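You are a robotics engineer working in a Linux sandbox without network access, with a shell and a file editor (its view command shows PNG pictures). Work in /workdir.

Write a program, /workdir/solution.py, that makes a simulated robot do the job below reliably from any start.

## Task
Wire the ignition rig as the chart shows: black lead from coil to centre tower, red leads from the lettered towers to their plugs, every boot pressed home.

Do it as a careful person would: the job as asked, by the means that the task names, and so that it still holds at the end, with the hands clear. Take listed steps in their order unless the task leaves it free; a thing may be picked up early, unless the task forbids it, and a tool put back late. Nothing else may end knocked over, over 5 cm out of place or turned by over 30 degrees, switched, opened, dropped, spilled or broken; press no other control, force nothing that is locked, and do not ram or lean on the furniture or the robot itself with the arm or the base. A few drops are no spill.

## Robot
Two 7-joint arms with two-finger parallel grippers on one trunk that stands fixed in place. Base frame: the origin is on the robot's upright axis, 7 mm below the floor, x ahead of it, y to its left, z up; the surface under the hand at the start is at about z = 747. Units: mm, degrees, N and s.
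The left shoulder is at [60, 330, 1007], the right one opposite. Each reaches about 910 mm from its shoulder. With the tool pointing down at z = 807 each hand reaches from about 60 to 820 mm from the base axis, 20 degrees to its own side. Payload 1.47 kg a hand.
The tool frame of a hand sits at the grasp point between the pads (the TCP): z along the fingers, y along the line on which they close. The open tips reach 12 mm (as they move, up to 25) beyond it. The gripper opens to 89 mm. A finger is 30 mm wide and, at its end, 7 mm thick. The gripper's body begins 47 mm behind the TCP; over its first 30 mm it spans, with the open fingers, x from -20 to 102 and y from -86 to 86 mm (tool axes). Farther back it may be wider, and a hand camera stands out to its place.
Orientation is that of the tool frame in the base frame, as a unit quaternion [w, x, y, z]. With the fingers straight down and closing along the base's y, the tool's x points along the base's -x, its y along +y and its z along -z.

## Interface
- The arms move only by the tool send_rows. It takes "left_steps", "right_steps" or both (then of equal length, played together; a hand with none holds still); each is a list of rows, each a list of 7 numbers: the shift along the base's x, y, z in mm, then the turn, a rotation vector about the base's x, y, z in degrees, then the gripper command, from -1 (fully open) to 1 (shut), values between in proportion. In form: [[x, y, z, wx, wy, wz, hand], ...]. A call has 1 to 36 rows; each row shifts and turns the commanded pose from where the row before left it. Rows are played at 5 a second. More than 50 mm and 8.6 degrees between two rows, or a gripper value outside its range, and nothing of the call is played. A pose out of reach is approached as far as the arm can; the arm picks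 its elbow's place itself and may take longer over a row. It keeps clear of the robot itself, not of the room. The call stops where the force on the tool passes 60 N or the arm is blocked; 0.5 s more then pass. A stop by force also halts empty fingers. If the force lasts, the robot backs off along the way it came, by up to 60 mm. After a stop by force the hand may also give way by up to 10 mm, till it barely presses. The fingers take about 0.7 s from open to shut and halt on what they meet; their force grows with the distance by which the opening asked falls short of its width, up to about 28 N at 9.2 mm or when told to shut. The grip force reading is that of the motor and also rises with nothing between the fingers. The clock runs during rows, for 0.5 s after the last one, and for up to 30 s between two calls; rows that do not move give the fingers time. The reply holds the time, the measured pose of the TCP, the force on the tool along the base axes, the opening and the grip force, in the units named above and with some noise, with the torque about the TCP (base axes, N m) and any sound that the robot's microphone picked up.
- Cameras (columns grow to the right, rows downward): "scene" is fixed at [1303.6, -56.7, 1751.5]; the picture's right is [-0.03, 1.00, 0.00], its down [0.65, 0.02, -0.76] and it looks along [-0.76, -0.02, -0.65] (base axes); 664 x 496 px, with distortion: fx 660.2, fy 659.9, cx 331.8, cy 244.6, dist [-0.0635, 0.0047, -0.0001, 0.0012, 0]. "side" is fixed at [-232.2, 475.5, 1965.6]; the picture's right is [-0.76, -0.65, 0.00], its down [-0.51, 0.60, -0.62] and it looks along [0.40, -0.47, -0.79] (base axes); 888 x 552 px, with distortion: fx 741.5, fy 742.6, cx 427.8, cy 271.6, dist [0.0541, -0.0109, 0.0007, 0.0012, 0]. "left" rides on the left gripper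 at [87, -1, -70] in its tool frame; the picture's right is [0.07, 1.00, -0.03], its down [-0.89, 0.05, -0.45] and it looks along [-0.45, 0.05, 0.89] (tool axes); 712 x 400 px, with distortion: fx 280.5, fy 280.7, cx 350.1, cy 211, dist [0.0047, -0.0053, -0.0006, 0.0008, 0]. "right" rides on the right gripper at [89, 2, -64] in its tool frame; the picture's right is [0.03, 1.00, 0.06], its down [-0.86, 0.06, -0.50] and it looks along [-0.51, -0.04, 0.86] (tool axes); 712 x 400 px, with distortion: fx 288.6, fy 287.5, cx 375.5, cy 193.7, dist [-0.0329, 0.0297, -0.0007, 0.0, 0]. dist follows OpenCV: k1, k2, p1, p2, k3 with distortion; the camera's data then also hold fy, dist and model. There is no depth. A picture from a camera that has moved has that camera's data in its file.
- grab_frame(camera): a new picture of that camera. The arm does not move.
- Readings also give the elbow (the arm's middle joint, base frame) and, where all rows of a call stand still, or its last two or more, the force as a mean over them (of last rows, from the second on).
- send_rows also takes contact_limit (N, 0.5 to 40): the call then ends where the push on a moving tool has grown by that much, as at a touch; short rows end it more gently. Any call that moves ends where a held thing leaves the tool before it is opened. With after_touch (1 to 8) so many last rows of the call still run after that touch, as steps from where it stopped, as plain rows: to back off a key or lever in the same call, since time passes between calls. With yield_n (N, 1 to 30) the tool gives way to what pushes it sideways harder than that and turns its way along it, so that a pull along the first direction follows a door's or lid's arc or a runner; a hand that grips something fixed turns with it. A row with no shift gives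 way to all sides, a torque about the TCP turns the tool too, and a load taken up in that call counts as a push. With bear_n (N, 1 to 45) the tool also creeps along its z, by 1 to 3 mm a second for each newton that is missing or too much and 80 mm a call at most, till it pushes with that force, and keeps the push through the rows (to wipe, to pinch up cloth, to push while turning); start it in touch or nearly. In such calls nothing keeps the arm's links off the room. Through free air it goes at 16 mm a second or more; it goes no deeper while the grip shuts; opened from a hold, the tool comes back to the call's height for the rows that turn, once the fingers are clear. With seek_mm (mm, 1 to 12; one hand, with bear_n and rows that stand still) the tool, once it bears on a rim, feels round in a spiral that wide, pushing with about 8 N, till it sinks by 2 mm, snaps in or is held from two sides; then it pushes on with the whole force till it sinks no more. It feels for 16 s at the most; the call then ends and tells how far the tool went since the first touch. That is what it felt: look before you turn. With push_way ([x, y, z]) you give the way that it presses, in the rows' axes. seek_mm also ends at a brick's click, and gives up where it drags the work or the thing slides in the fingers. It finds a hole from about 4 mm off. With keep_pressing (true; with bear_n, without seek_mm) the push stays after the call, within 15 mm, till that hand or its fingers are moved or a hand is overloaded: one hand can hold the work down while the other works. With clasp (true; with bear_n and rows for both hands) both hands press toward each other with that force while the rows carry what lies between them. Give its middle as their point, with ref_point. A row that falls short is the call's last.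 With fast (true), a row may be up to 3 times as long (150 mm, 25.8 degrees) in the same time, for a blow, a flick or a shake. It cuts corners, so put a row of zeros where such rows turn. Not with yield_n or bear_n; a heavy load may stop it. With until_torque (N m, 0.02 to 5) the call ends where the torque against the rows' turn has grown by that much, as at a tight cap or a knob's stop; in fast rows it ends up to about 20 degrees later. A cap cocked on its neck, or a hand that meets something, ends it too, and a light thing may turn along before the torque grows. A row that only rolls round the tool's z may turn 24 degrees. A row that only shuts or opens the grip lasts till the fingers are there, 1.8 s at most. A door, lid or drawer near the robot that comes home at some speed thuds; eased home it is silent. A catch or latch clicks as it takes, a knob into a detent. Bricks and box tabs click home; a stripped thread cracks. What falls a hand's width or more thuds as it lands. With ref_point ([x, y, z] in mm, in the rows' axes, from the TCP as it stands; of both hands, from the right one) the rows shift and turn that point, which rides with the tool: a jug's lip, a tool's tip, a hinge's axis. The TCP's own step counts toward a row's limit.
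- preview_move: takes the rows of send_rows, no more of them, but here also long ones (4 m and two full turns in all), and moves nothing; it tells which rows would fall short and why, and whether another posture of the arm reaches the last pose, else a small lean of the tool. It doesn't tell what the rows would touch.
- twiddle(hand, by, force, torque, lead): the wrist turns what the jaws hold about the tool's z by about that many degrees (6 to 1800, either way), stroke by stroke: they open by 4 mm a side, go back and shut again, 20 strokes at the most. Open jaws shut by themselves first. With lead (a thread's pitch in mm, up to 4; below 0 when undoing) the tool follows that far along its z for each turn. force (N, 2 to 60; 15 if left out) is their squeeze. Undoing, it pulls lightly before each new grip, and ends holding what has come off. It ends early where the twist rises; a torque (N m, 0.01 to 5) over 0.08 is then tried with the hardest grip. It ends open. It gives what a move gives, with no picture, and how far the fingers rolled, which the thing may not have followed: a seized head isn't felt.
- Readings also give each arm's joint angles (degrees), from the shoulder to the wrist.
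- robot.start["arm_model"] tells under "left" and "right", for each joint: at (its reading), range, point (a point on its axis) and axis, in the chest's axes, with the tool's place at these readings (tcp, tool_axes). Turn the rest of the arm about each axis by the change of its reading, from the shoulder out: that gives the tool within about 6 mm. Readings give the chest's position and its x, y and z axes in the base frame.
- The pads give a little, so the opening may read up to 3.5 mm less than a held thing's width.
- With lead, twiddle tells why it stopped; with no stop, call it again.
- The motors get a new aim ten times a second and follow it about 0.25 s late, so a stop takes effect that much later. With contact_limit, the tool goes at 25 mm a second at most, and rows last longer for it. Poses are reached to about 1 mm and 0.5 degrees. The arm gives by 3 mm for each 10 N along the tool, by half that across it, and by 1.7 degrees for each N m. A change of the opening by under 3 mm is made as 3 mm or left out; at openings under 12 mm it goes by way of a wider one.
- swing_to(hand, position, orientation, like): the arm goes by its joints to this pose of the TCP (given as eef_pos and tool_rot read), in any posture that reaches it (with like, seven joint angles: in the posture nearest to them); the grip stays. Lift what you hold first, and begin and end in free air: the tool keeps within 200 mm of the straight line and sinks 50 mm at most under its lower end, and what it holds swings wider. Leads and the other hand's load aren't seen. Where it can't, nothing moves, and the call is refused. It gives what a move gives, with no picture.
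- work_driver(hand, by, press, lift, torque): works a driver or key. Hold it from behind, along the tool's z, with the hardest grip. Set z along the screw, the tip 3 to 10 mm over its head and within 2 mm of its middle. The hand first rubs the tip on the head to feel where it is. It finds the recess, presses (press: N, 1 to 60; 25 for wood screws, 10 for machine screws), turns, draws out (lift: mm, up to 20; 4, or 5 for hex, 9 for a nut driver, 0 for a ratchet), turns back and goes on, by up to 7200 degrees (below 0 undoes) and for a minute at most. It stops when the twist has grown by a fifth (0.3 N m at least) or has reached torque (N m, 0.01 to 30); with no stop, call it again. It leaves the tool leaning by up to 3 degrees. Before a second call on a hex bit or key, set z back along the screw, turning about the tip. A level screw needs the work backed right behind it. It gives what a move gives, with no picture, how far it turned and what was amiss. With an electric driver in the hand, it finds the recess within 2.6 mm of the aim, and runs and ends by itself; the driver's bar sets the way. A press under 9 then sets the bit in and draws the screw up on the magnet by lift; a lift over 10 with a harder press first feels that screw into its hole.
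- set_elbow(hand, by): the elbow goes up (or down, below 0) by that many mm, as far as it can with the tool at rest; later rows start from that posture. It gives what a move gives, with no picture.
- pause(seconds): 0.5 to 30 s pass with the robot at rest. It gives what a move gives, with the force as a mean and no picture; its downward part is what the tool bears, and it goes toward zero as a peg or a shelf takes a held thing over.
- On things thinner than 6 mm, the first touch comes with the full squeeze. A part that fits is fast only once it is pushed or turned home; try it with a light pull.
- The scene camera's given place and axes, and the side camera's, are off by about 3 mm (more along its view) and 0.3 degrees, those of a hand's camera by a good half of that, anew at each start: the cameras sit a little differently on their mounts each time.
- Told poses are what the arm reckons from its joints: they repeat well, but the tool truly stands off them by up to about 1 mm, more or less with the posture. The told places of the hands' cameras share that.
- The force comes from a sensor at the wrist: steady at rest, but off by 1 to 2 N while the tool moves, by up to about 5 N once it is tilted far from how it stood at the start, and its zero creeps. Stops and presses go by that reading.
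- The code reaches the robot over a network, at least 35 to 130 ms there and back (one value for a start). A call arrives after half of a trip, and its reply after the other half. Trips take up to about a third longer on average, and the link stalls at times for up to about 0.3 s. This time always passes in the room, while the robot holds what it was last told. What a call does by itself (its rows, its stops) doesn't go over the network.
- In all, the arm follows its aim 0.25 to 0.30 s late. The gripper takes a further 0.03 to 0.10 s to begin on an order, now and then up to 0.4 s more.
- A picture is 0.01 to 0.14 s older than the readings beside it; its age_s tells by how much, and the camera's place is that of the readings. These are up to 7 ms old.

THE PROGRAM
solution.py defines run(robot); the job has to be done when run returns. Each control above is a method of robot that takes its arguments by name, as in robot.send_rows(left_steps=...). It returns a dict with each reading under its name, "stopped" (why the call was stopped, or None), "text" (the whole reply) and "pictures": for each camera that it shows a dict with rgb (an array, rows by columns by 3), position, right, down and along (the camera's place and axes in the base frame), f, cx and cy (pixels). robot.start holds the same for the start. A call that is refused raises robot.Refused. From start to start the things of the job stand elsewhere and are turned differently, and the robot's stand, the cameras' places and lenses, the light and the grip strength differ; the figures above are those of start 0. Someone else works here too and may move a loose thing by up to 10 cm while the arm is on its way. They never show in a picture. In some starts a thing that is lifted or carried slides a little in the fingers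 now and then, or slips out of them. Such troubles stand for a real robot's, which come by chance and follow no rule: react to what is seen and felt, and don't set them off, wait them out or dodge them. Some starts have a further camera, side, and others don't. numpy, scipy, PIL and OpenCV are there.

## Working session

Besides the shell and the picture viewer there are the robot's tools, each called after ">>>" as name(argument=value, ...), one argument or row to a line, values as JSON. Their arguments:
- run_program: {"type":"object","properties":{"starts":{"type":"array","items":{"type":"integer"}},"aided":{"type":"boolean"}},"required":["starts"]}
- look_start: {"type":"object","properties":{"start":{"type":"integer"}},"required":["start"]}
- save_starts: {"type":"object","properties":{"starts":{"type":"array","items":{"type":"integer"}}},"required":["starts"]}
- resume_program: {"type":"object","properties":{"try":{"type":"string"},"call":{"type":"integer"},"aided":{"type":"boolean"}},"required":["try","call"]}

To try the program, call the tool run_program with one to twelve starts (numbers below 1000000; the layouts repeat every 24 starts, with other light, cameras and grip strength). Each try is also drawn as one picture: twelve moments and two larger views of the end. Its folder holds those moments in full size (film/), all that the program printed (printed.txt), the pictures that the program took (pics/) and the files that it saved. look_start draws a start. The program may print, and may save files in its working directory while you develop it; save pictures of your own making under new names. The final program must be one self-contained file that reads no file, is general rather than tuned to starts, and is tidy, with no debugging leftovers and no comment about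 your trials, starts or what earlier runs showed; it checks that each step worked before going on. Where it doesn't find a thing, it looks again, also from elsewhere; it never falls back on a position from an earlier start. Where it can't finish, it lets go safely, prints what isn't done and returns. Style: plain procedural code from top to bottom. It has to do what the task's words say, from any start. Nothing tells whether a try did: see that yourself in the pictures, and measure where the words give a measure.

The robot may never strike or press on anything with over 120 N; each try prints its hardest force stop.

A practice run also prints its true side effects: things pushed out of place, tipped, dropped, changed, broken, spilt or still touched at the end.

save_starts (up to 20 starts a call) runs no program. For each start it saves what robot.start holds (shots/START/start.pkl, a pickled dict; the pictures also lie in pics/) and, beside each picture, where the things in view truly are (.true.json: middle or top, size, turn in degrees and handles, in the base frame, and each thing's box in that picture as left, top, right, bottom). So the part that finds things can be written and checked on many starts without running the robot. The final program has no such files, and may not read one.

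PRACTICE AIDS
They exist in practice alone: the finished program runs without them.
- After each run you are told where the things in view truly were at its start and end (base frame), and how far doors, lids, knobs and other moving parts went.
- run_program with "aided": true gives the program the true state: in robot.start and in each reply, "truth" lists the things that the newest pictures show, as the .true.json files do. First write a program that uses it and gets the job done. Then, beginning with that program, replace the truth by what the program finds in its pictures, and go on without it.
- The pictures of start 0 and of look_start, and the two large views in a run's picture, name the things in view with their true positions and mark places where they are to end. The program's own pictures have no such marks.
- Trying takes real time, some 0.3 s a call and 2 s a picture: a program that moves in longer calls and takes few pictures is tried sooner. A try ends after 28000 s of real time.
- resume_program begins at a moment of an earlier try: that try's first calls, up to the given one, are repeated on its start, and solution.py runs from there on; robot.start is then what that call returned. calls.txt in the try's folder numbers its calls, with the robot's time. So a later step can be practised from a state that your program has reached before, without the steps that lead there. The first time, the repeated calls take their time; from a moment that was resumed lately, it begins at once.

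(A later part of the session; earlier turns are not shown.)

```bash
cd /workdir/dev; ls; wc -l parts/*; cat parts/10_head.py parts/20_geom.py parts/30_arm.py parts/35_look.py
```

```text
aided.py
aided_010.py
base.py
build.sh
cam.py
debug.py
ed.py
exp1.py
mont.py
off.py
parts
parts_old_010
pr.sh
resume.py
seats.py
show.py
t1.py
t10.py
t11.py
t12.py
t13.py
t14.py
t15.py
t16.py
t17.py
t18.py
t19.py
t2.py
t20.py
t21.py
t22.py
t3.py
t4.py
t5.py
t6.py
t7.py
t8.py
t9.py
top.py
   64 parts/10_head.py
   74 parts/20_geom.py
  197 parts/30_arm.py
   61 parts/35_look.py
   94 parts/40_rig.py
   37 parts/45_chart.py
  194 parts/50_leads.py
  153 parts/60_plan.py
  207 parts/70_hands.py
  231 parts/80_run.py
 1312 total
"""Wire the ignition rig: black lead first, then the red leads' plug ends, then their tower ends.

Lengths are in mm, angles in degrees, forces in N. The rig's frame has its origin on the table under the
centre tower, u pointing away from the robot, v to the left and z up.
"""
import itertools

import cv2
import numpy as np
from scipy.optimize import least_squares, linear_sum_assignment
from scipy.spatial import cKDTree
from scipy.spatial.transform import Rotation

HANDS = ("left", "right")
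SIDE = {"left": 1, "right": -1}
OTHER = {"left": "right", "right": "left"}
AHEAD, LEFTWARD, UP = np.eye(3)

# The rig's own dimensions: each terminal's tip, and the marks by which the rig is located.
PLUG_V = [-125.0 - 55.0 * k for k in range(4)]
TERMINALS = {"coil": (0, 125, 128), "centre": (0, 0, 136),
             "A": (-25, 25, 124), "B": (25, 25, 124), "C": (25, -25, 124), "D": (-25, -25, 124),
             **{str(k + 1): (-25, v, 52) for k, v in enumerate(PLUG_V)}}
CAP_LABELS = {"A": (-10.7, 31.8), "B": (10.7, 31.8), "C": (10.7, -31.8), "D": (-10.7, -31.8)}
MARKS = ([((u, v, 101.7), (10, 9)) for u, v in CAP_LABELS.values()]
         + [((32, v, 90), (17, 13)) for v in PLUG_V]
         + [((-16, v, 52), (14, 13)) for v in PLUG_V])

# The chart's line "Red leads: A to _, B to _, C to _, D to _": its words and numbers in percent of its length.
CHART_LINE_HEIGHT, CHART_LEAN = 50, 25
CHART_WORDS = [(0, 10), (12, 26.5)] + [(30 + 18.5 * k + a, 30 + 18.5 * k + b) for k in range(4)
                                       for a, b in ((0, 3.8), (5.3, 9.9), (11.4, 14.5))]
CHART_NUMBERS = (43, 61.5, 80, 98.5)
NUMERALS = (((1, 8), (5, 10), (5, 0), (1, 0), (10, 0)),
            ((0, 8), (3, 10), (7, 10), (9, 8), (8, 5), (2, 2), (0, 0), (10, 0)),
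            ((0, 8), (3, 10), (7, 10), (9, 8), (8, 6), (4, 5), (9, 4), (10, 2), (7, 0), (3, 0), (0, 2)),
            ((8, 0), (8, 10), (0, 2.5), (11, 2.5)))

# A boot's radius along its length, both in boot lengths; it runs on into the cable.
BOOT_PROFILE = np.array([(0.06, 0.2, 0.35, 0.5, 0.63, 0.76, 0.85, 0.95, 1.08, 1.22),
                         (0.19, 0.19, 0.19, 0.19, 0.19, 0.163, 0.132, 0.105, 0.078, 0.078)])
BOOT_LENGTH = 47
RED_CABLE = 472
TRACE_STEP = 10
CONTRAST = {"red": 1.6, "black": 3.0}

TABLE_EDGE = -340
NEAREST_EYE = 260
ATTEMPTS = 7
STRAIGHT_ELBOW, INWARD_SHOULDER = 23, 86
SEAT_DEPTH = 14
TAKE_OPENING = 26
ORDER = ("coil", "centre", "1", "2", "3", "4", "C", "B", "D", "A")
COLOUR = {name: "red" if len(name) == 1 else "black" for name in ORDER}
APPROACH = {"coil": -60, "centre": 50, "A": -45, "B": -35, "C": 45, "D": -25}

state = {}


def require(condition, trouble):
    if not condition:
        raise RuntimeError(trouble)


# ---------------------------------------------------------------- geometry

def norm(v):
    return np.linalg.norm(v, axis=-1)


def unit(v):
    v = np.asarray(v, float)
    return v / np.maximum(norm(v)[..., None], 1e-9)


def across(v, axis):
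    """The direction of v with its part along the axis taken out."""
    return unit(v - axis * np.sum(v * axis, -1, keepdims=True))


def turn(vector):
    return Rotation.from_rotvec(vector, degrees=True).as_matrix()


def turn_vector(matrix):
    return Rotation.from_matrix(matrix).as_rotvec(degrees=True)


def angle(a, b):
    return np.degrees(np.arccos(np.clip(np.sum(unit(a) * unit(b), -1), -1, 1)))


def grid(*ranges):
    return np.stack(np.meshgrid(*ranges, indexing="ij"), -1)


def from_rig(points, rig=None):
    rig = state["rig"] if rig is None else rig
    return np.asarray(points, float) @ turn(rig[3] * UP).T + rig[:3]


def to_rig(points):
    return (points - state["rig"][:3]) @ turn(state["rig"][3] * UP)


def rig_direction(azimuth):
    return turn((state["rig"][3] + azimuth) * UP)[:, 0]


# ---------------------------------------------------------------- cameras

def lens(view, rays):
    """Pixels of rays given in the camera's axes; far outside the picture for rays it can't see."""
    depth = np.maximum(rays[..., 2], 1e-6)
    x, y = rays[..., 0] / depth, rays[..., 1] / depth
    k1, k2, p1, p2, k3 = view["dist"]
    r = np.minimum(x * x + y * y, 4.5)
    gain = 1 + r * (k1 + r * (k2 + r * k3))
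    pixels = np.stack([view["f"] * (x * gain + 2 * p1 * x * y + p2 * (r + 2 * x * x)) + view["cx"],
                       view["fy"] * (y * gain + p1 * (r + 2 * y * y) + 2 * p2 * x * y) + view["cy"]], -1)
    unseen = (r >= 4.5) | (1 + r * (3 * k1 + r * (5 * k2 + r * 7 * k3)) < 0.2)
    return np.where(unseen[..., None], -1e4, pixels)


def project(view, points):
    return lens(view, (points - view["position"]) @ view["axes"].T)


def resample(image, pixels, outside=0):
    return cv2.remap(image, pixels.astype(np.float32), None, cv2.INTER_LINEAR, borderValue=outside)


def remounted(view, error):
    """The view with its camera moved and turned on the bracket."""
    position, axes = view["told"]
    return {**view, "position": position + error[:3] @ axes, "axes": turn(error[3:]).T @ axes}


# ---------------------------------------------------------------- the arms' reach and room

def forward(hand, joints):
    """Tool positions, tool axes, joint places and joint axes for rows of joint angles."""
    model = state["model"][hand]
    axes, shift, places, directions = np.eye(3)[None], state["chest"] + 0 * joints[:, :3], [], []
    for point, axis, change in zip(np.array(model["point"]), unit(model["axis"]), (joints - model["at"]).T):
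        places.append(axes @ point + shift)
        axes = axes @ turn(change[:, None] * axis)
        shift = places[-1] - axes @ point
        directions.append(axes @ axis)
    return (axes @ model["tcp"] + shift, axes @ np.transpose(model["tool_axes"]),
            np.stack(places, 1), np.stack(directions, 1))


def inverse(hand, positions, axes, seeds, rough=False):
    """Joint angles for these poses and their strain, infinite out of reach. Rough ones stay near the seeds."""
    low, high = np.transpose(state["model"][hand]["range"])
    low[3], high[0] = STRAIGHT_ELBOW, INWARD_SHOULDER
    weights, anchor = ([0.1, 0.1, 0.3, 0.3, 0.3, 0.3], 0.05) if rough else ([0.2, 0.2, 0.2, 1, 1, 1], 0)
    joints, swivel = np.atleast_2d(seeds), 0.0005 * np.eye(7)[2]
    for _ in range(45):
        position, tool, places, directions = forward(hand, joints)
        error = np.c_[positions - position, turn_vector(axes @ tool.transpose(0, 2, 1))] * weights
        effect = np.dstack([np.radians(np.cross(directions, position[:, None] - places)), directions]) * weights
        excess = joints - np.clip(joints, low + 22, high - 22)
        pull = (effect @ error[..., None])[..., 0] - swivel * joints - 0.005 * excess - anchor * (joints - seeds)
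        stiffness = (0.002 + anchor + swivel + 0.005 * (excess != 0))[:, None] * np.eye(7)
        step = np.linalg.solve(effect @ effect.transpose(0, 2, 1) + stiffness, pull[..., None])[..., 0]
        joints = np.clip(joints + step / np.maximum(1, abs(step).max(1, keepdims=True) / 20), low + 8, high - 8)
    strain = (np.sum((joints[:, [2, 4]] / (45, 120)) ** 4, 1) + 2 * (joints[:, 5] < 10) + np.sum((excess / 10) ** 2, 1))
    return joints, np.where(norm(error) < 0.5, strain, np.inf)


def postures(hand, positions, axes):
    """Every way found to reach the poses: the pose's index, the joint angles and the strain."""
    wrists = ((0, 80, 0), (-40, 70, 130), (40, 70, -130), (80, 50, 70), (-80, 50, -70), (0, -30, 150), (0, -30, -150))
    index = np.repeat(np.arange(len(positions)), len(wrists))
    seeds = np.tile([(20.0 * SIDE[hand], 10, 0, 100, *wrist) for wrist in wrists], (len(positions), 1))
    joints, strain = inverse(hand, positions[index], axes[index], seeds)
    good = np.flatnonzero(np.isfinite(strain))
    good = good[np.unique(np.c_[index, np.round(joints / 20)][good], axis=0, return_index=True)[1]]
    return index[good], joints[good], strain[good]


def hand_boxes(hand, opening):
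    """The hand as boxes (lower and upper corner) in the tool frame, to be mirrored in y."""
    half = opening / 2
    end = np.sqrt(55 ** 2 - (half - 9) ** 2) - 30
    eye, camera_axes = state["camera"][hand]
    x, _, z = eye - 18 * camera_axes[2]
    return np.array([[(-15, half, end - 39), (15, half + 7, end)],
                     [(-9, half + 7, end - 42), (9, half + 14, end - 10)],
                     [(-14, half + 3, -50), (14, half + 19, end - 38)],
                     [(-11, 0 if opening < 30 else half, end - 80), (11, half + 36, end - 50)],
                     [(-9, half + 36, end - 90), (9, half + 53, end - 61)],
                     [(-24, 0, -90), (24, 50, -47)],
                     [(-56, 0, -125), (90, 16, -88)],
                     [(x - 21, 0, z - 21), (x + 21, 21, z + 21)],
                     [(-38, 0, -200), (38, 48, -90)],
                     [(-50, 0, -295), (50, 50, -200)]], np.float32)


def box_corners(boxes):
    return np.where(np.array(list(itertools.product((0, 1), repeat=3)), bool), boxes[:, 1:], boxes[:, :1])


def clearance(hand, opening, positions, axes, balls):
    """For each pose, the least gap between the hand and the balls (x, y, z, radius)."""
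    boxes, gaps = hand_boxes(hand, opening), []
    for position, tool in zip(positions, axes):
        local = ((balls[:, :3] - position) @ tool).astype(np.float32)
        local[:, 1] = abs(local[:, 1])
        near = np.all(abs(local - (30, 0, -135)) < np.add((130, 130, 200), balls[:, 3:]), 1)
        beyond = np.maximum(boxes[:, :1] - local[near], local[near] - boxes[:, 1:])
        gaps.append(np.min(norm(np.maximum(beyond, 0)) - balls[near, 3], initial=40))
    return np.array(gaps)


def table_clearance(hand, opening, positions, axes):
    """For each pose, the hand's least height over the table or the rig's plate."""
    corners = box_corners(hand_boxes(hand, opening)).reshape(-1, 3)
    u, v, z = to_rig(positions[:, None] + np.r_[corners, corners * (1, -1, 1)] @ axes.swapaxes(1, 2)).T
    return np.min(z - 6 * ((abs(u) < 67) & (v > -352) & (v < 187)) + 30 * (u < TABLE_EDGE - 10), 0)


def rod(start, end, radius):
    """Balls that fill a rod."""
    points = np.linspace(start, end, int(norm(np.subtract(end, start)) / radius * 1.5) + 2)
    return np.c_[points, np.full(len(points), radius)]


def arm_balls(hand):
    places = forward(hand, reading(hand, "joint angles")[None])[2][0]
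    position, axes = tool_pose(hand)
    eye, camera_axes = state["camera"][hand]
    links = [(places[0] - 270 * UP, places[0], 70), (places[0], places[2], 70), (places[2], places[3], 70),
             (places[3], places[4], 70), (places[4], position - 247 * axes[:, 2], 60)]
    parts = [((0, 0, -247), (0, 0, -85), 52), ((0, -50, -50), (0, 50, -50), 25), ((0, 0, -40), (0, 0, 5), 24),
             ((40, 0, -130), eye - 18 * camera_axes[2], 27)]
    return np.vstack([rod(*link) for link in links]
                     + [rod(position + axes @ start, position + axes @ end, radius) for start, end, radius in parts])


def rig_balls():
    """The rig, and the room behind it that the chart may take."""
    parts = [rod((0, 125, 20), (0, 125, 82), 29), rod((31, -108, 73), (31, -306, 73), 20)]
    parts += [rod((u, 185, 3), (u, -350, 3), 3) for u in (-62, -50)]
    for rim in turn(np.arange(0, 360, 15)[:, None] * UP)[:, 0]:
        parts.append(rod(rim * 40 + 10 * UP, rim * 36 + 92 * UP, 11))
    for name, tip in TERMINALS.items():
        inward = AHEAD if name.isdigit() else -UP
        parts += [rod(tip + 3 * inward, tip + 15 * inward, 4), rod(tip + 20 * inward, tip + 35 * inward, 8)]
    parts += [rod((125 + z / 4, 0, z), (125 + z / 4, -480, z), 40) for z in range(20, 280, 40)]
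    balls = np.vstack(parts)
    return np.c_[from_rig(balls[:, :3]), balls[:, 3]]


# ---------------------------------------------------------------- moving

def call(control, **arguments):
    reply = getattr(state["robot"], control)(**arguments)
    log(control, arguments, reply)  #DEBUG
    state["reading"] = reply
    state["heard"] += str(reply.get("heard", ""))
    return reply["stopped"]


def reading(hand, name):
    return np.array(state["reading"][f"{hand}_{name}"], float)


def tool_pose(hand):
    return reading(hand, "eef_pos"), Rotation.from_quat(np.roll(reading(hand, "tool_rot"), -1)).as_matrix()


def slide(hand, shift=(0, 0, 0), rotation=(0, 0, 0), pace=25.0, rest=0, **options):
    """A straight move at up to pace mm a row, then rows of rest; gives why it was stopped, if it was."""
    count = int(np.clip(np.ceil(max(norm(shift) / pace, norm(rotation) / 7)), 1, 36 - rest))
    grip = [state["grip"][hand]]
    rows = [(np.r_[shift, rotation] / count).tolist() + grip] * count + [[0] * 6 + grip] * rest
    return call("send_rows", **{f"{hand}_steps": rows}, **options)


def slide_to(hand, position, axes, **options):
    here, tool = tool_pose(hand)
    return slide(hand, position - here, turn_vector(axes @ tool.T), **options)


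def set_opening(hand, width):
    state["grip"][hand] = float(np.interp(width, (0, 21.5, 44.7, 88.7), (1, 0.5, 0, -1)))
    slide(hand)


def swing(hand, position, axes, joints):
    try:
        stopped = call("swing_to", hand=hand, position=position.tolist(), like=joints.tolist(),
                       orientation=np.roll(Rotation.from_matrix(axes).as_quat(), 1).tolist())
    except state["robot"].Refused:
        print(" REFUSED", hand, reading(hand, "joint angles").astype(int), joints.astype(int), position.astype(int), traceback.format_exc().strip().split("Refused")[-1][:150], end="")  #DEBUG
        stopped = slide_to(hand, position, axes)
        print(" rows:", stopped, round(norm(tool_pose(hand)[0] - position)), reading(hand, "joint angles").astype(int), end="")  #DEBUG
        if norm(tool_pose(hand)[0] - position) > 30:
            stopped = "it found no way"
    if stopped:
        raise RuntimeError(f"the {hand} arm was stopped: {stopped}")


def travel(hand, position, axes, like, height=0):
    """Go to a pose in short swings: up to this height over the table, across, and down."""
    joints = inverse(hand, position, axes, like)[0][0]
    ends = np.array([reading(hand, "joint angles"), joints])
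    places, tools = forward(hand, ends)[:2]
    raised = np.maximum(places, (-np.inf, -np.inf, state["rig"][2] + height))
    tops = inverse(hand, raised, tools, ends, rough=True)[0]
    hops = int(max(norm(raised[1] - raised[0]) / 220, abs(tops[1] - tops[0]).max() / 60)) + 1
    way = np.linspace(*tops, hops + 1)
    way = inverse(hand, np.linspace(*raised, hops + 1), forward(hand, way)[1], way, rough=True)[0]
    climbs = raised[:, 2] - places[:, 2] > 20
    for stop in way[1 - climbs[0]:hops + climbs[1]]:
        place, tool = forward(hand, stop[None])[:2]
        swing(hand, place[0], tool[0], stop)
    swing(hand, position, axes, joints)


def free_height():
    """The height at which an empty hand clears the rig and the leads that arch over it."""
    return 310 if state["wired"] else 200


def park(hand):
    position = np.array([330.0, SIDE[hand] * 490, 1070])
    if norm(position - reading(hand, "eef_pos")) > 20:
        axes = turn(SIDE[hand] * 30 * UP) @ turn(-12 * LEFTWARD) @ np.diag([1, -1, -1])
        travel(hand, position, axes, np.array([0.0, 0, 0, 110, 0, 80, 0]), free_height())


# ---------------------------------------------------------------- looking

def fill_hull(mask, view, points, margin=0):
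    local = (points - view["position"]) @ view["axes"].T
    local[:, 2] = np.maximum(local[:, 2], norm(local[:, :2]) / 1.9)
    pixels = lens(view, local)
    pixels = pixels[pixels[:, 0] > -1e3]
    if len(pixels) > 2:
        hull = cv2.convexHull(np.round(pixels).astype(np.int32))
        cv2.fillConvexPoly(mask, hull, 1)
        cv2.polylines(mask, [hull], True, 1, 2 * margin + 1)


def hidden_by_robot(view):
    """Where a hand camera's picture shows its own fingers or the other arm."""
    hand, mask = view["hand"], np.zeros(view["rgb"].shape[:2], np.uint8)
    position, axes = tool_pose(hand)
    for corners in box_corners(hand_boxes(hand, reading(hand, "grip_width"))[:6]):
        for mirror in (1, -1):
            fill_hull(mask, view, position + (corners * (1, mirror, 1)) @ axes.T, 9)
    globe = unit(grid(*[[-1, -0.4, 0.4, 1]] * 3).reshape(-1, 3))
    for ball in arm_balls(OTHER[hand]):
        if angle(ball[:3] - view["position"], view["axes"][2]) < 70:
            fill_hull(mask, view, ball[:3] + ball[3] * globe)
    return mask


def grab(hand):
    reply = state["robot"].grab_frame(camera=hand)
    picture = reply["pictures"][hand]
    view = {key: picture[key] for key in ("rgb", "f", "cx", "cy")}
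    view.update(hand=hand, fy=picture.get("fy", picture["f"]), dist=picture.get("dist", np.zeros(5)),
                told=(picture["position"], np.array([picture[key] for key in ("right", "down", "along")])))
    view = remounted(view, state["mount"][hand])
    view["hidden"] = hidden_by_robot(view)
    log_view(view, reply)  #DEBUG
    return view


def look(hand, eye, target, yaw=0):
    """Pictures (one, or none if the place is out of reach) of the target from about this place."""
    seat, camera_axes = state["camera"][hand]
    shoulder = state["chest"] + state["model"][hand]["point"][0]
    pulls, turns = grid(np.arange(0, 200, 35), np.arange(-45, 46, 15)).reshape(-1, 2).T
    eyes = eye + pulls[:, None] * across(shoulder - eye, UP)
    along = unit(target - eyes)
    down = across(-turn((yaw + turns)[:, None] * UP)[..., 0], along)
    axes = np.stack([np.cross(down, along), down, along], -1) @ camera_axes
    positions = eyes - axes @ seat
    index, joints, strain = postures(hand, positions, axes)
    costs = strain + (pulls / 25 + (turns / 20) ** 2)[index] + norm(joints - reading(hand, "joint angles")) / 100
    costs += 1000 * (clearance(hand, 89, positions, axes, obstacles(hand))[index] < 25)
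    if costs.min(initial=1000) >= 1000:
        return []
    best = costs.argmin()
    travel(hand, positions[index[best]], axes[index[best]], joints[best], free_height())
    if reading(hand, "grip_width") < 80:
        set_opening(hand, 89)
    return [grab(hand)]
```

```bash
cd /workdir/dev; cat parts/50_leads.py
```

```text
# ---------------------------------------------------------------- finding boots and cables

def hidden_by_rig(view):
    mask, rim = view["hidden"].copy(), turn(np.arange(0, 360, 20)[:, None] * UP)[:, 0]
    drums = [np.vstack([rim * radius + (0, v, z) for radius, z in levels])
             for v, levels in ((0, ((44, 10), (52, 55), (52, 95), (40, 122))), (125, ((30, 10), (30, 104))))]
    blocks = [grid((12, 50), (-95, -320), (6, 90))]
    blocks += [grid((-20, 15), (-9, 9), (-9, 9)) + TERMINALS[name] for name in state["wired"] if name.isdigit()]
    for body in drums + blocks:
        fill_hull(mask, view, from_rig(body.reshape(-1, 3)), 1)
    return mask


def shaded(view):
    """The view with, for each colour of lead, an image of how lead-like and whether visible its pixels are."""
    rgb = cv2.GaussianBlur(view["rgb"].astype(np.float32), (0, 0), 0.7)
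    seen = 1 - hidden_by_rig(view).astype(np.float32)
    red, green, blue = np.moveaxis(rgb, -1, 0)
    cues = np.dstack([(red - 1.5 * green + 0.5 * blue) / (red + green + 10),
                      (blue - red) / (red + blue + 10), -np.log(red + 6), seen])
    table = np.r_[grid(range(-330, -80, 10), range(-450, 220, 10), [0]).reshape(-1, 3),
                  grid(range(-330, 150, 10), range(220, 500, 10), [0]).reshape(-1, 3)]
    samples = resample(cues, project(view, from_rig(table))[None])[0]
    samples = samples[samples[:, 3] == 1]
    redness, greyness, darkness, _ = np.moveaxis(cues - np.median(samples if len(samples) > 30 else cues[::9, ::9].reshape(-1, 4), 0), -1, 0)
    return {**view, "red": np.dstack([np.clip((redness - 0.07) / 0.33, 0, 1), seen]),
            "black": np.dstack([np.clip(greyness / 0.5, 0, 0.4) + np.clip(darkness / 2.2, 0, 0.9), seen])}


def boot_scores(views, colour, boots, lengths, margin):
    """How well the outlines of these boots (mouth, axis) match the pictures, at most 1."""
    along, radius = np.tile(BOOT_PROFILE, 2)
    count = len(along) // 2
    face = np.linspace(-0.7, 0.7, 5)
    outward = np.r_[np.ones(count), -np.ones(count), 0 * face][:, None]
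    lateral = np.r_[radius * outward[:-5, 0], face * radius[0]][:, None]
    bulge = np.r_[0 * along, np.sqrt(1 - face ** 2) * radius[0]][:, None]
    along = np.r_[along, 0 * face][:, None]
    weights = np.r_[np.full(2 * count, 0.36 / count), np.full(5, 0.28 / 5)]
    mouths, axes, lengths = boots[:, :1], boots[:, 1:], np.reshape(lengths, (-1, 1, 1))
    total, share = 0, 0
    for view in views:
        sight = view["position"] - (mouths - 15 * axes)
        reach = np.maximum(margin, 0.7 * norm(sight)[..., None] / view["f"])
        sight = unit(sight)
        side, onward = unit(np.cross(axes, sight)), across(axes, sight)
        outline = mouths + lengths * (lateral * side - along * axes + bulge * abs(np.sum(axes * sight, -1, keepdims=True)) * onward)
        normal = reach * (outward * side + (outward == 0) * onward)
        inner, outer = (resample(view[colour], project(view, outline + sign * normal)) for sign in (-1, 1))
        edges = np.tanh(CONTRAST[colour] * (inner - outer)[..., 0]) - np.maximum(0.4 - inner[..., 0], 0) * 2
        visible = weights * inner[..., 1] * outer[..., 1]
        total, share = total + np.sum(edges * visible, -1), share + visible.sum(-1)
    return total / np.maximum(share + 0.1, min(len(views), 2))


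def refine_boots(views, colour, boots, rounds, sizing=0.0):
    """Fit each boot by a shrinking random search; gives the boots, their lengths and their scores."""
    random, trials = np.random.default_rng(0), 60
    lengths = np.full(len(boots), float(BOOT_LENGTH))
    for spread in np.geomspace(2.5, 0.4, rounds):
        noise = random.normal(size=(len(boots), trials, 7)) * spread
        axes = unit(boots[:, None, 1] + noise[..., 3:6] * (0.04, 0.04, 0.08))
        mouths = boots[:, None, 0] + 20 * (axes - boots[:, None, 1]) + noise[..., :3] * (0.7, 0.7, 1.5)
        tried, sizes = np.stack([mouths, axes], 2), np.clip(lengths[:, None] + sizing * noise[..., 6], 41, 53)
        scores = boot_scores(views, colour, tried.reshape(-1, 2, 3), sizes, max(spread, 0.8)).reshape(-1, trials)
        best = np.arange(len(boots))[:, None], np.argsort(-scores)[:, :8]
        boots, lengths = tried[best].mean(1), sizes[best].mean(1)
        boots[:, 1] = unit(boots[:, 1])
    return boots, lengths, boot_scores(views, colour, boots, lengths, 2.0)


def distinct(boots, scores, stations, most):
    """Indices of the best boots, without those that meet a better one at these distances from the mouth."""
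    marks = boots[:, :1] - np.array(stations)[:, None] * boots[:, 1:]
    kept, rest = [], np.argsort(-scores)
    while len(rest) and len(kept) < most:
        kept.append(rest[0])
        rest = rest[norm(marks[rest, None] - marks[rest[0], :, None]).min((1, 2)) > 9]
    return kept


def boot_template(yaw, pitch):
    place = grid(*[np.arange(-40, 41, pitch)] * 2) @ turn(yaw * UP)[:2, :2]
    along = (20 - place[..., 0]) / BOOT_LENGTH
    outside = np.maximum(abs(place[..., 1]) - BOOT_LENGTH * np.interp(along, *BOOT_PROFILE), place[..., 0] - 20)
    inner, outer = (np.exp(-((outside - offset) / 2.5) ** 2) * (along < 1.2) for offset in (-2.5, 3))
    return (inner / inner.sum() - outer / outer.sum()).astype(np.float32)


def boot_guesses(view, colour, low, high, most):
    """Boots that one picture suggests between these corners of the rig's frame."""
    pitch, yaws, guesses = 2.0, np.arange(0, 360, 15), []
    templates = [boot_template(yaw, pitch) for yaw in yaws]
    for height in np.arange(low[2] + 15, high[2], 50):
        points = from_rig(grid(np.arange(low[0], high[0], pitch), np.arange(low[1], high[1], pitch), [height])[:, :, 0])
        image = resample(view[colour], project(view, points)).prod(-1)
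        matches = np.array([cv2.filter2D(image, -1, template) for template in templates])
        match = matches.max(0)
        peaks = np.flatnonzero((match == cv2.dilate(match, np.ones((7, 7)))) & (match > 0.1))
        for peak in peaks[np.argsort(-match.flat[peaks])[:most]]:
            point, fits = points.reshape(-1, 3)[peak], matches.reshape(len(yaws), -1)[:, peak]
            ray = (view["position"] - point) / (view["position"] - point)[2]
            flat = rig_direction(yaws[fits.argmax()])
            axes = unit([sign * flat + slope * UP for sign in (1, -1) for slope in (0, -0.5, -1.3)])
            guesses += [np.stack([point + rise * ray + 20 * axes, axes], 1) for rise in range(-21, 25, 7)]
    return guesses


def find_boots(views, colour, low, high, most):
    """The free boots seen between these corners of the rig's frame, best first, and their scores."""
    guesses = sum((boot_guesses(view, colour, low, high, most) for view in views), [])
    if not guesses:
        return np.zeros((0, 2, 3)), np.zeros(0)
    boots = np.concatenate(guesses)
    scores = np.concatenate([boot_scores(views, colour, part, BOOT_LENGTH, 2.5) for part in np.array_split(boots, 10)])
    boots, _, scores = refine_boots(views, colour, boots[distinct(boots, scores, [10], 2 * most)], 10)
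    for name in state["wired"]:
        scores[norm((boots - seat_of(name)).swapaxes(1, 2) @ (1, -20)) < 25] = 0
    kept = distinct(boots, scores, [3, 11, 19, 27, 35], most)
    return boots[kept], scores[kept]


def likeness(views, colour, points):
    """How well the views agree that a lead of this colour passes through these points, from 0 to 1."""
    samples = np.array([resample(view[colour], project(view, points)) for view in views])
    miss = np.maximum(1 - samples[..., 0], 0) ** 2 * samples[..., 1]
    return 1 - np.sqrt((miss.sum(0) + 0.03) / (samples[..., 1].sum(0) + 0.15))


def clutter(views):
    """Balls where red leads lie on the table."""
    points = from_rig(grid(range(-380, -40, 3), range(-520, 460, 3), [5])[:, :, 0])
    points = points[likeness(views, "red", points) > 0.62]
    return np.c_[points, np.full(len(points), 2.5)]


def apart_from(balls, boot, beyond):
    """The balls that belong neither to this boot nor to the cable next to it."""
    behind = np.clip((boot[0] - balls[:, :3]) @ boot[1], -50 if beyond else 8, 90)
    offsets = (balls[:, :3] - boot[0] + behind[:, None] * boot[1])[:, :2]
    return balls[norm(offsets) > np.interp(behind, (8, 12, 35, 50, 90), (15, 11, 11, 7, 12))]


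def trace_cable(views, boot, ends, claimed=()):
    """Follow the red cable from a boot by a beam search, keeping off the ways claimed by other leads.

    Gives the cost of the best way to each of the ends, those ways, and the way as far as it is plainly seen.
    """
    count = round(RED_CABLE / TRACE_STEP) + 4
    bends = np.array([(0, 0)] + [(bend * np.cos(a), bend * np.sin(a)) for bend, n in ((0.1, 6), (0.23, 8), (0.42, 8))
                                 for a in np.arange(n) * 2 * np.pi / n])
    tails = ends[:, 0] - BOOT_LENGTH * ends[:, 1]
    ways, headings, costs = (boot[0] - BOOT_LENGTH * boot[1])[None, None], -boot[1:], np.zeros(1)
    best_costs, best_ways, beginnings = np.full(len(ends), 99.0), [ways[0]] * len(ends), {}
    for done in range(1, count + 1):
        side = unit(np.cross(headings, UP + 1e-3))
        headings = unit(headings[:, None] + bends @ np.stack([side, np.cross(headings, side)], 1))
        points = ways[:, -1:] + TRACE_STEP * headings
        trespass = sum(cKDTree(way * (1, 1, 0.2)).query(points * (1, 1, 0.2))[0] < 7 for way in claimed) / 2
        costs = (costs[:, None] + 1 - likeness(views, "red", points) + 4 * norm(bends) ** 2 + trespass).ravel()
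        order = np.argsort(costs)[:6000]
        points, headings = points.reshape(-1, 3), headings.reshape(-1, 3)
        cells = np.floor(np.c_[points[order] / 4, headings[order] / 0.25]) @ (1e10, 1e7, 1e4, 1e2, 1e1, 1)
        order = order[np.sort(np.unique(cells, return_index=True)[1])]
        regions = np.unique(np.floor(points[order] / 16) @ (1e4, 1e2, 1), return_inverse=True)[1]
        grouped = np.argsort(regions, kind="stable")
        rank = np.arange(len(order)) - np.searchsorted(regions[grouped], regions[grouped])
        order = order[np.sort(grouped[rank < 10])][:500]
        ways = np.concatenate([ways[order // len(bends)], points[order, None]], 1)
        headings, costs = headings[order], costs[order]
        if done < count - 8:
            beginnings[costs[0] - 0.5 * done] = ways[0]
            continue
        gaps = tails[:, None] - ways[:, -1]
        ahead = np.sum(gaps * headings, -1)
        totals = (costs + (norm(gaps - ahead[..., None] * headings) / 5) ** 2 + (ahead / 12) ** 2
                  + 4 * norm(ends[:, 1:] - headings) ** 2 + ((done * TRACE_STEP + ahead - RED_CABLE) / 10) ** 2)
        for end in np.flatnonzero(totals.min(1) < best_costs):
            best_costs[end], best_ways[end] = totals[end].min(), ways[totals[end].argmin()]
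    return best_costs, best_ways, beginnings[min(beginnings)]


def seat_evidence(views, terminal):
    """How plainly every view of the terminal shows a lead all along the place of its boot, from 0 to 1."""
    mouth, axis = seat_of(terminal)
    points, least = mouth - np.arange(10, 50, 5)[None, :, None] * axis, 1
    for view in views:
        pixels = project(view, points)
        cue = resample(view["red"] if terminal.isdigit() else np.maximum(view["red"], view["black"]), pixels)
        least = np.minimum(least, np.where(resample(view["hidden"], pixels, 1), 1, cue[..., 0]))
    note("seated", terminal, least.mean())  #DEBUG
    return least.mean()
```

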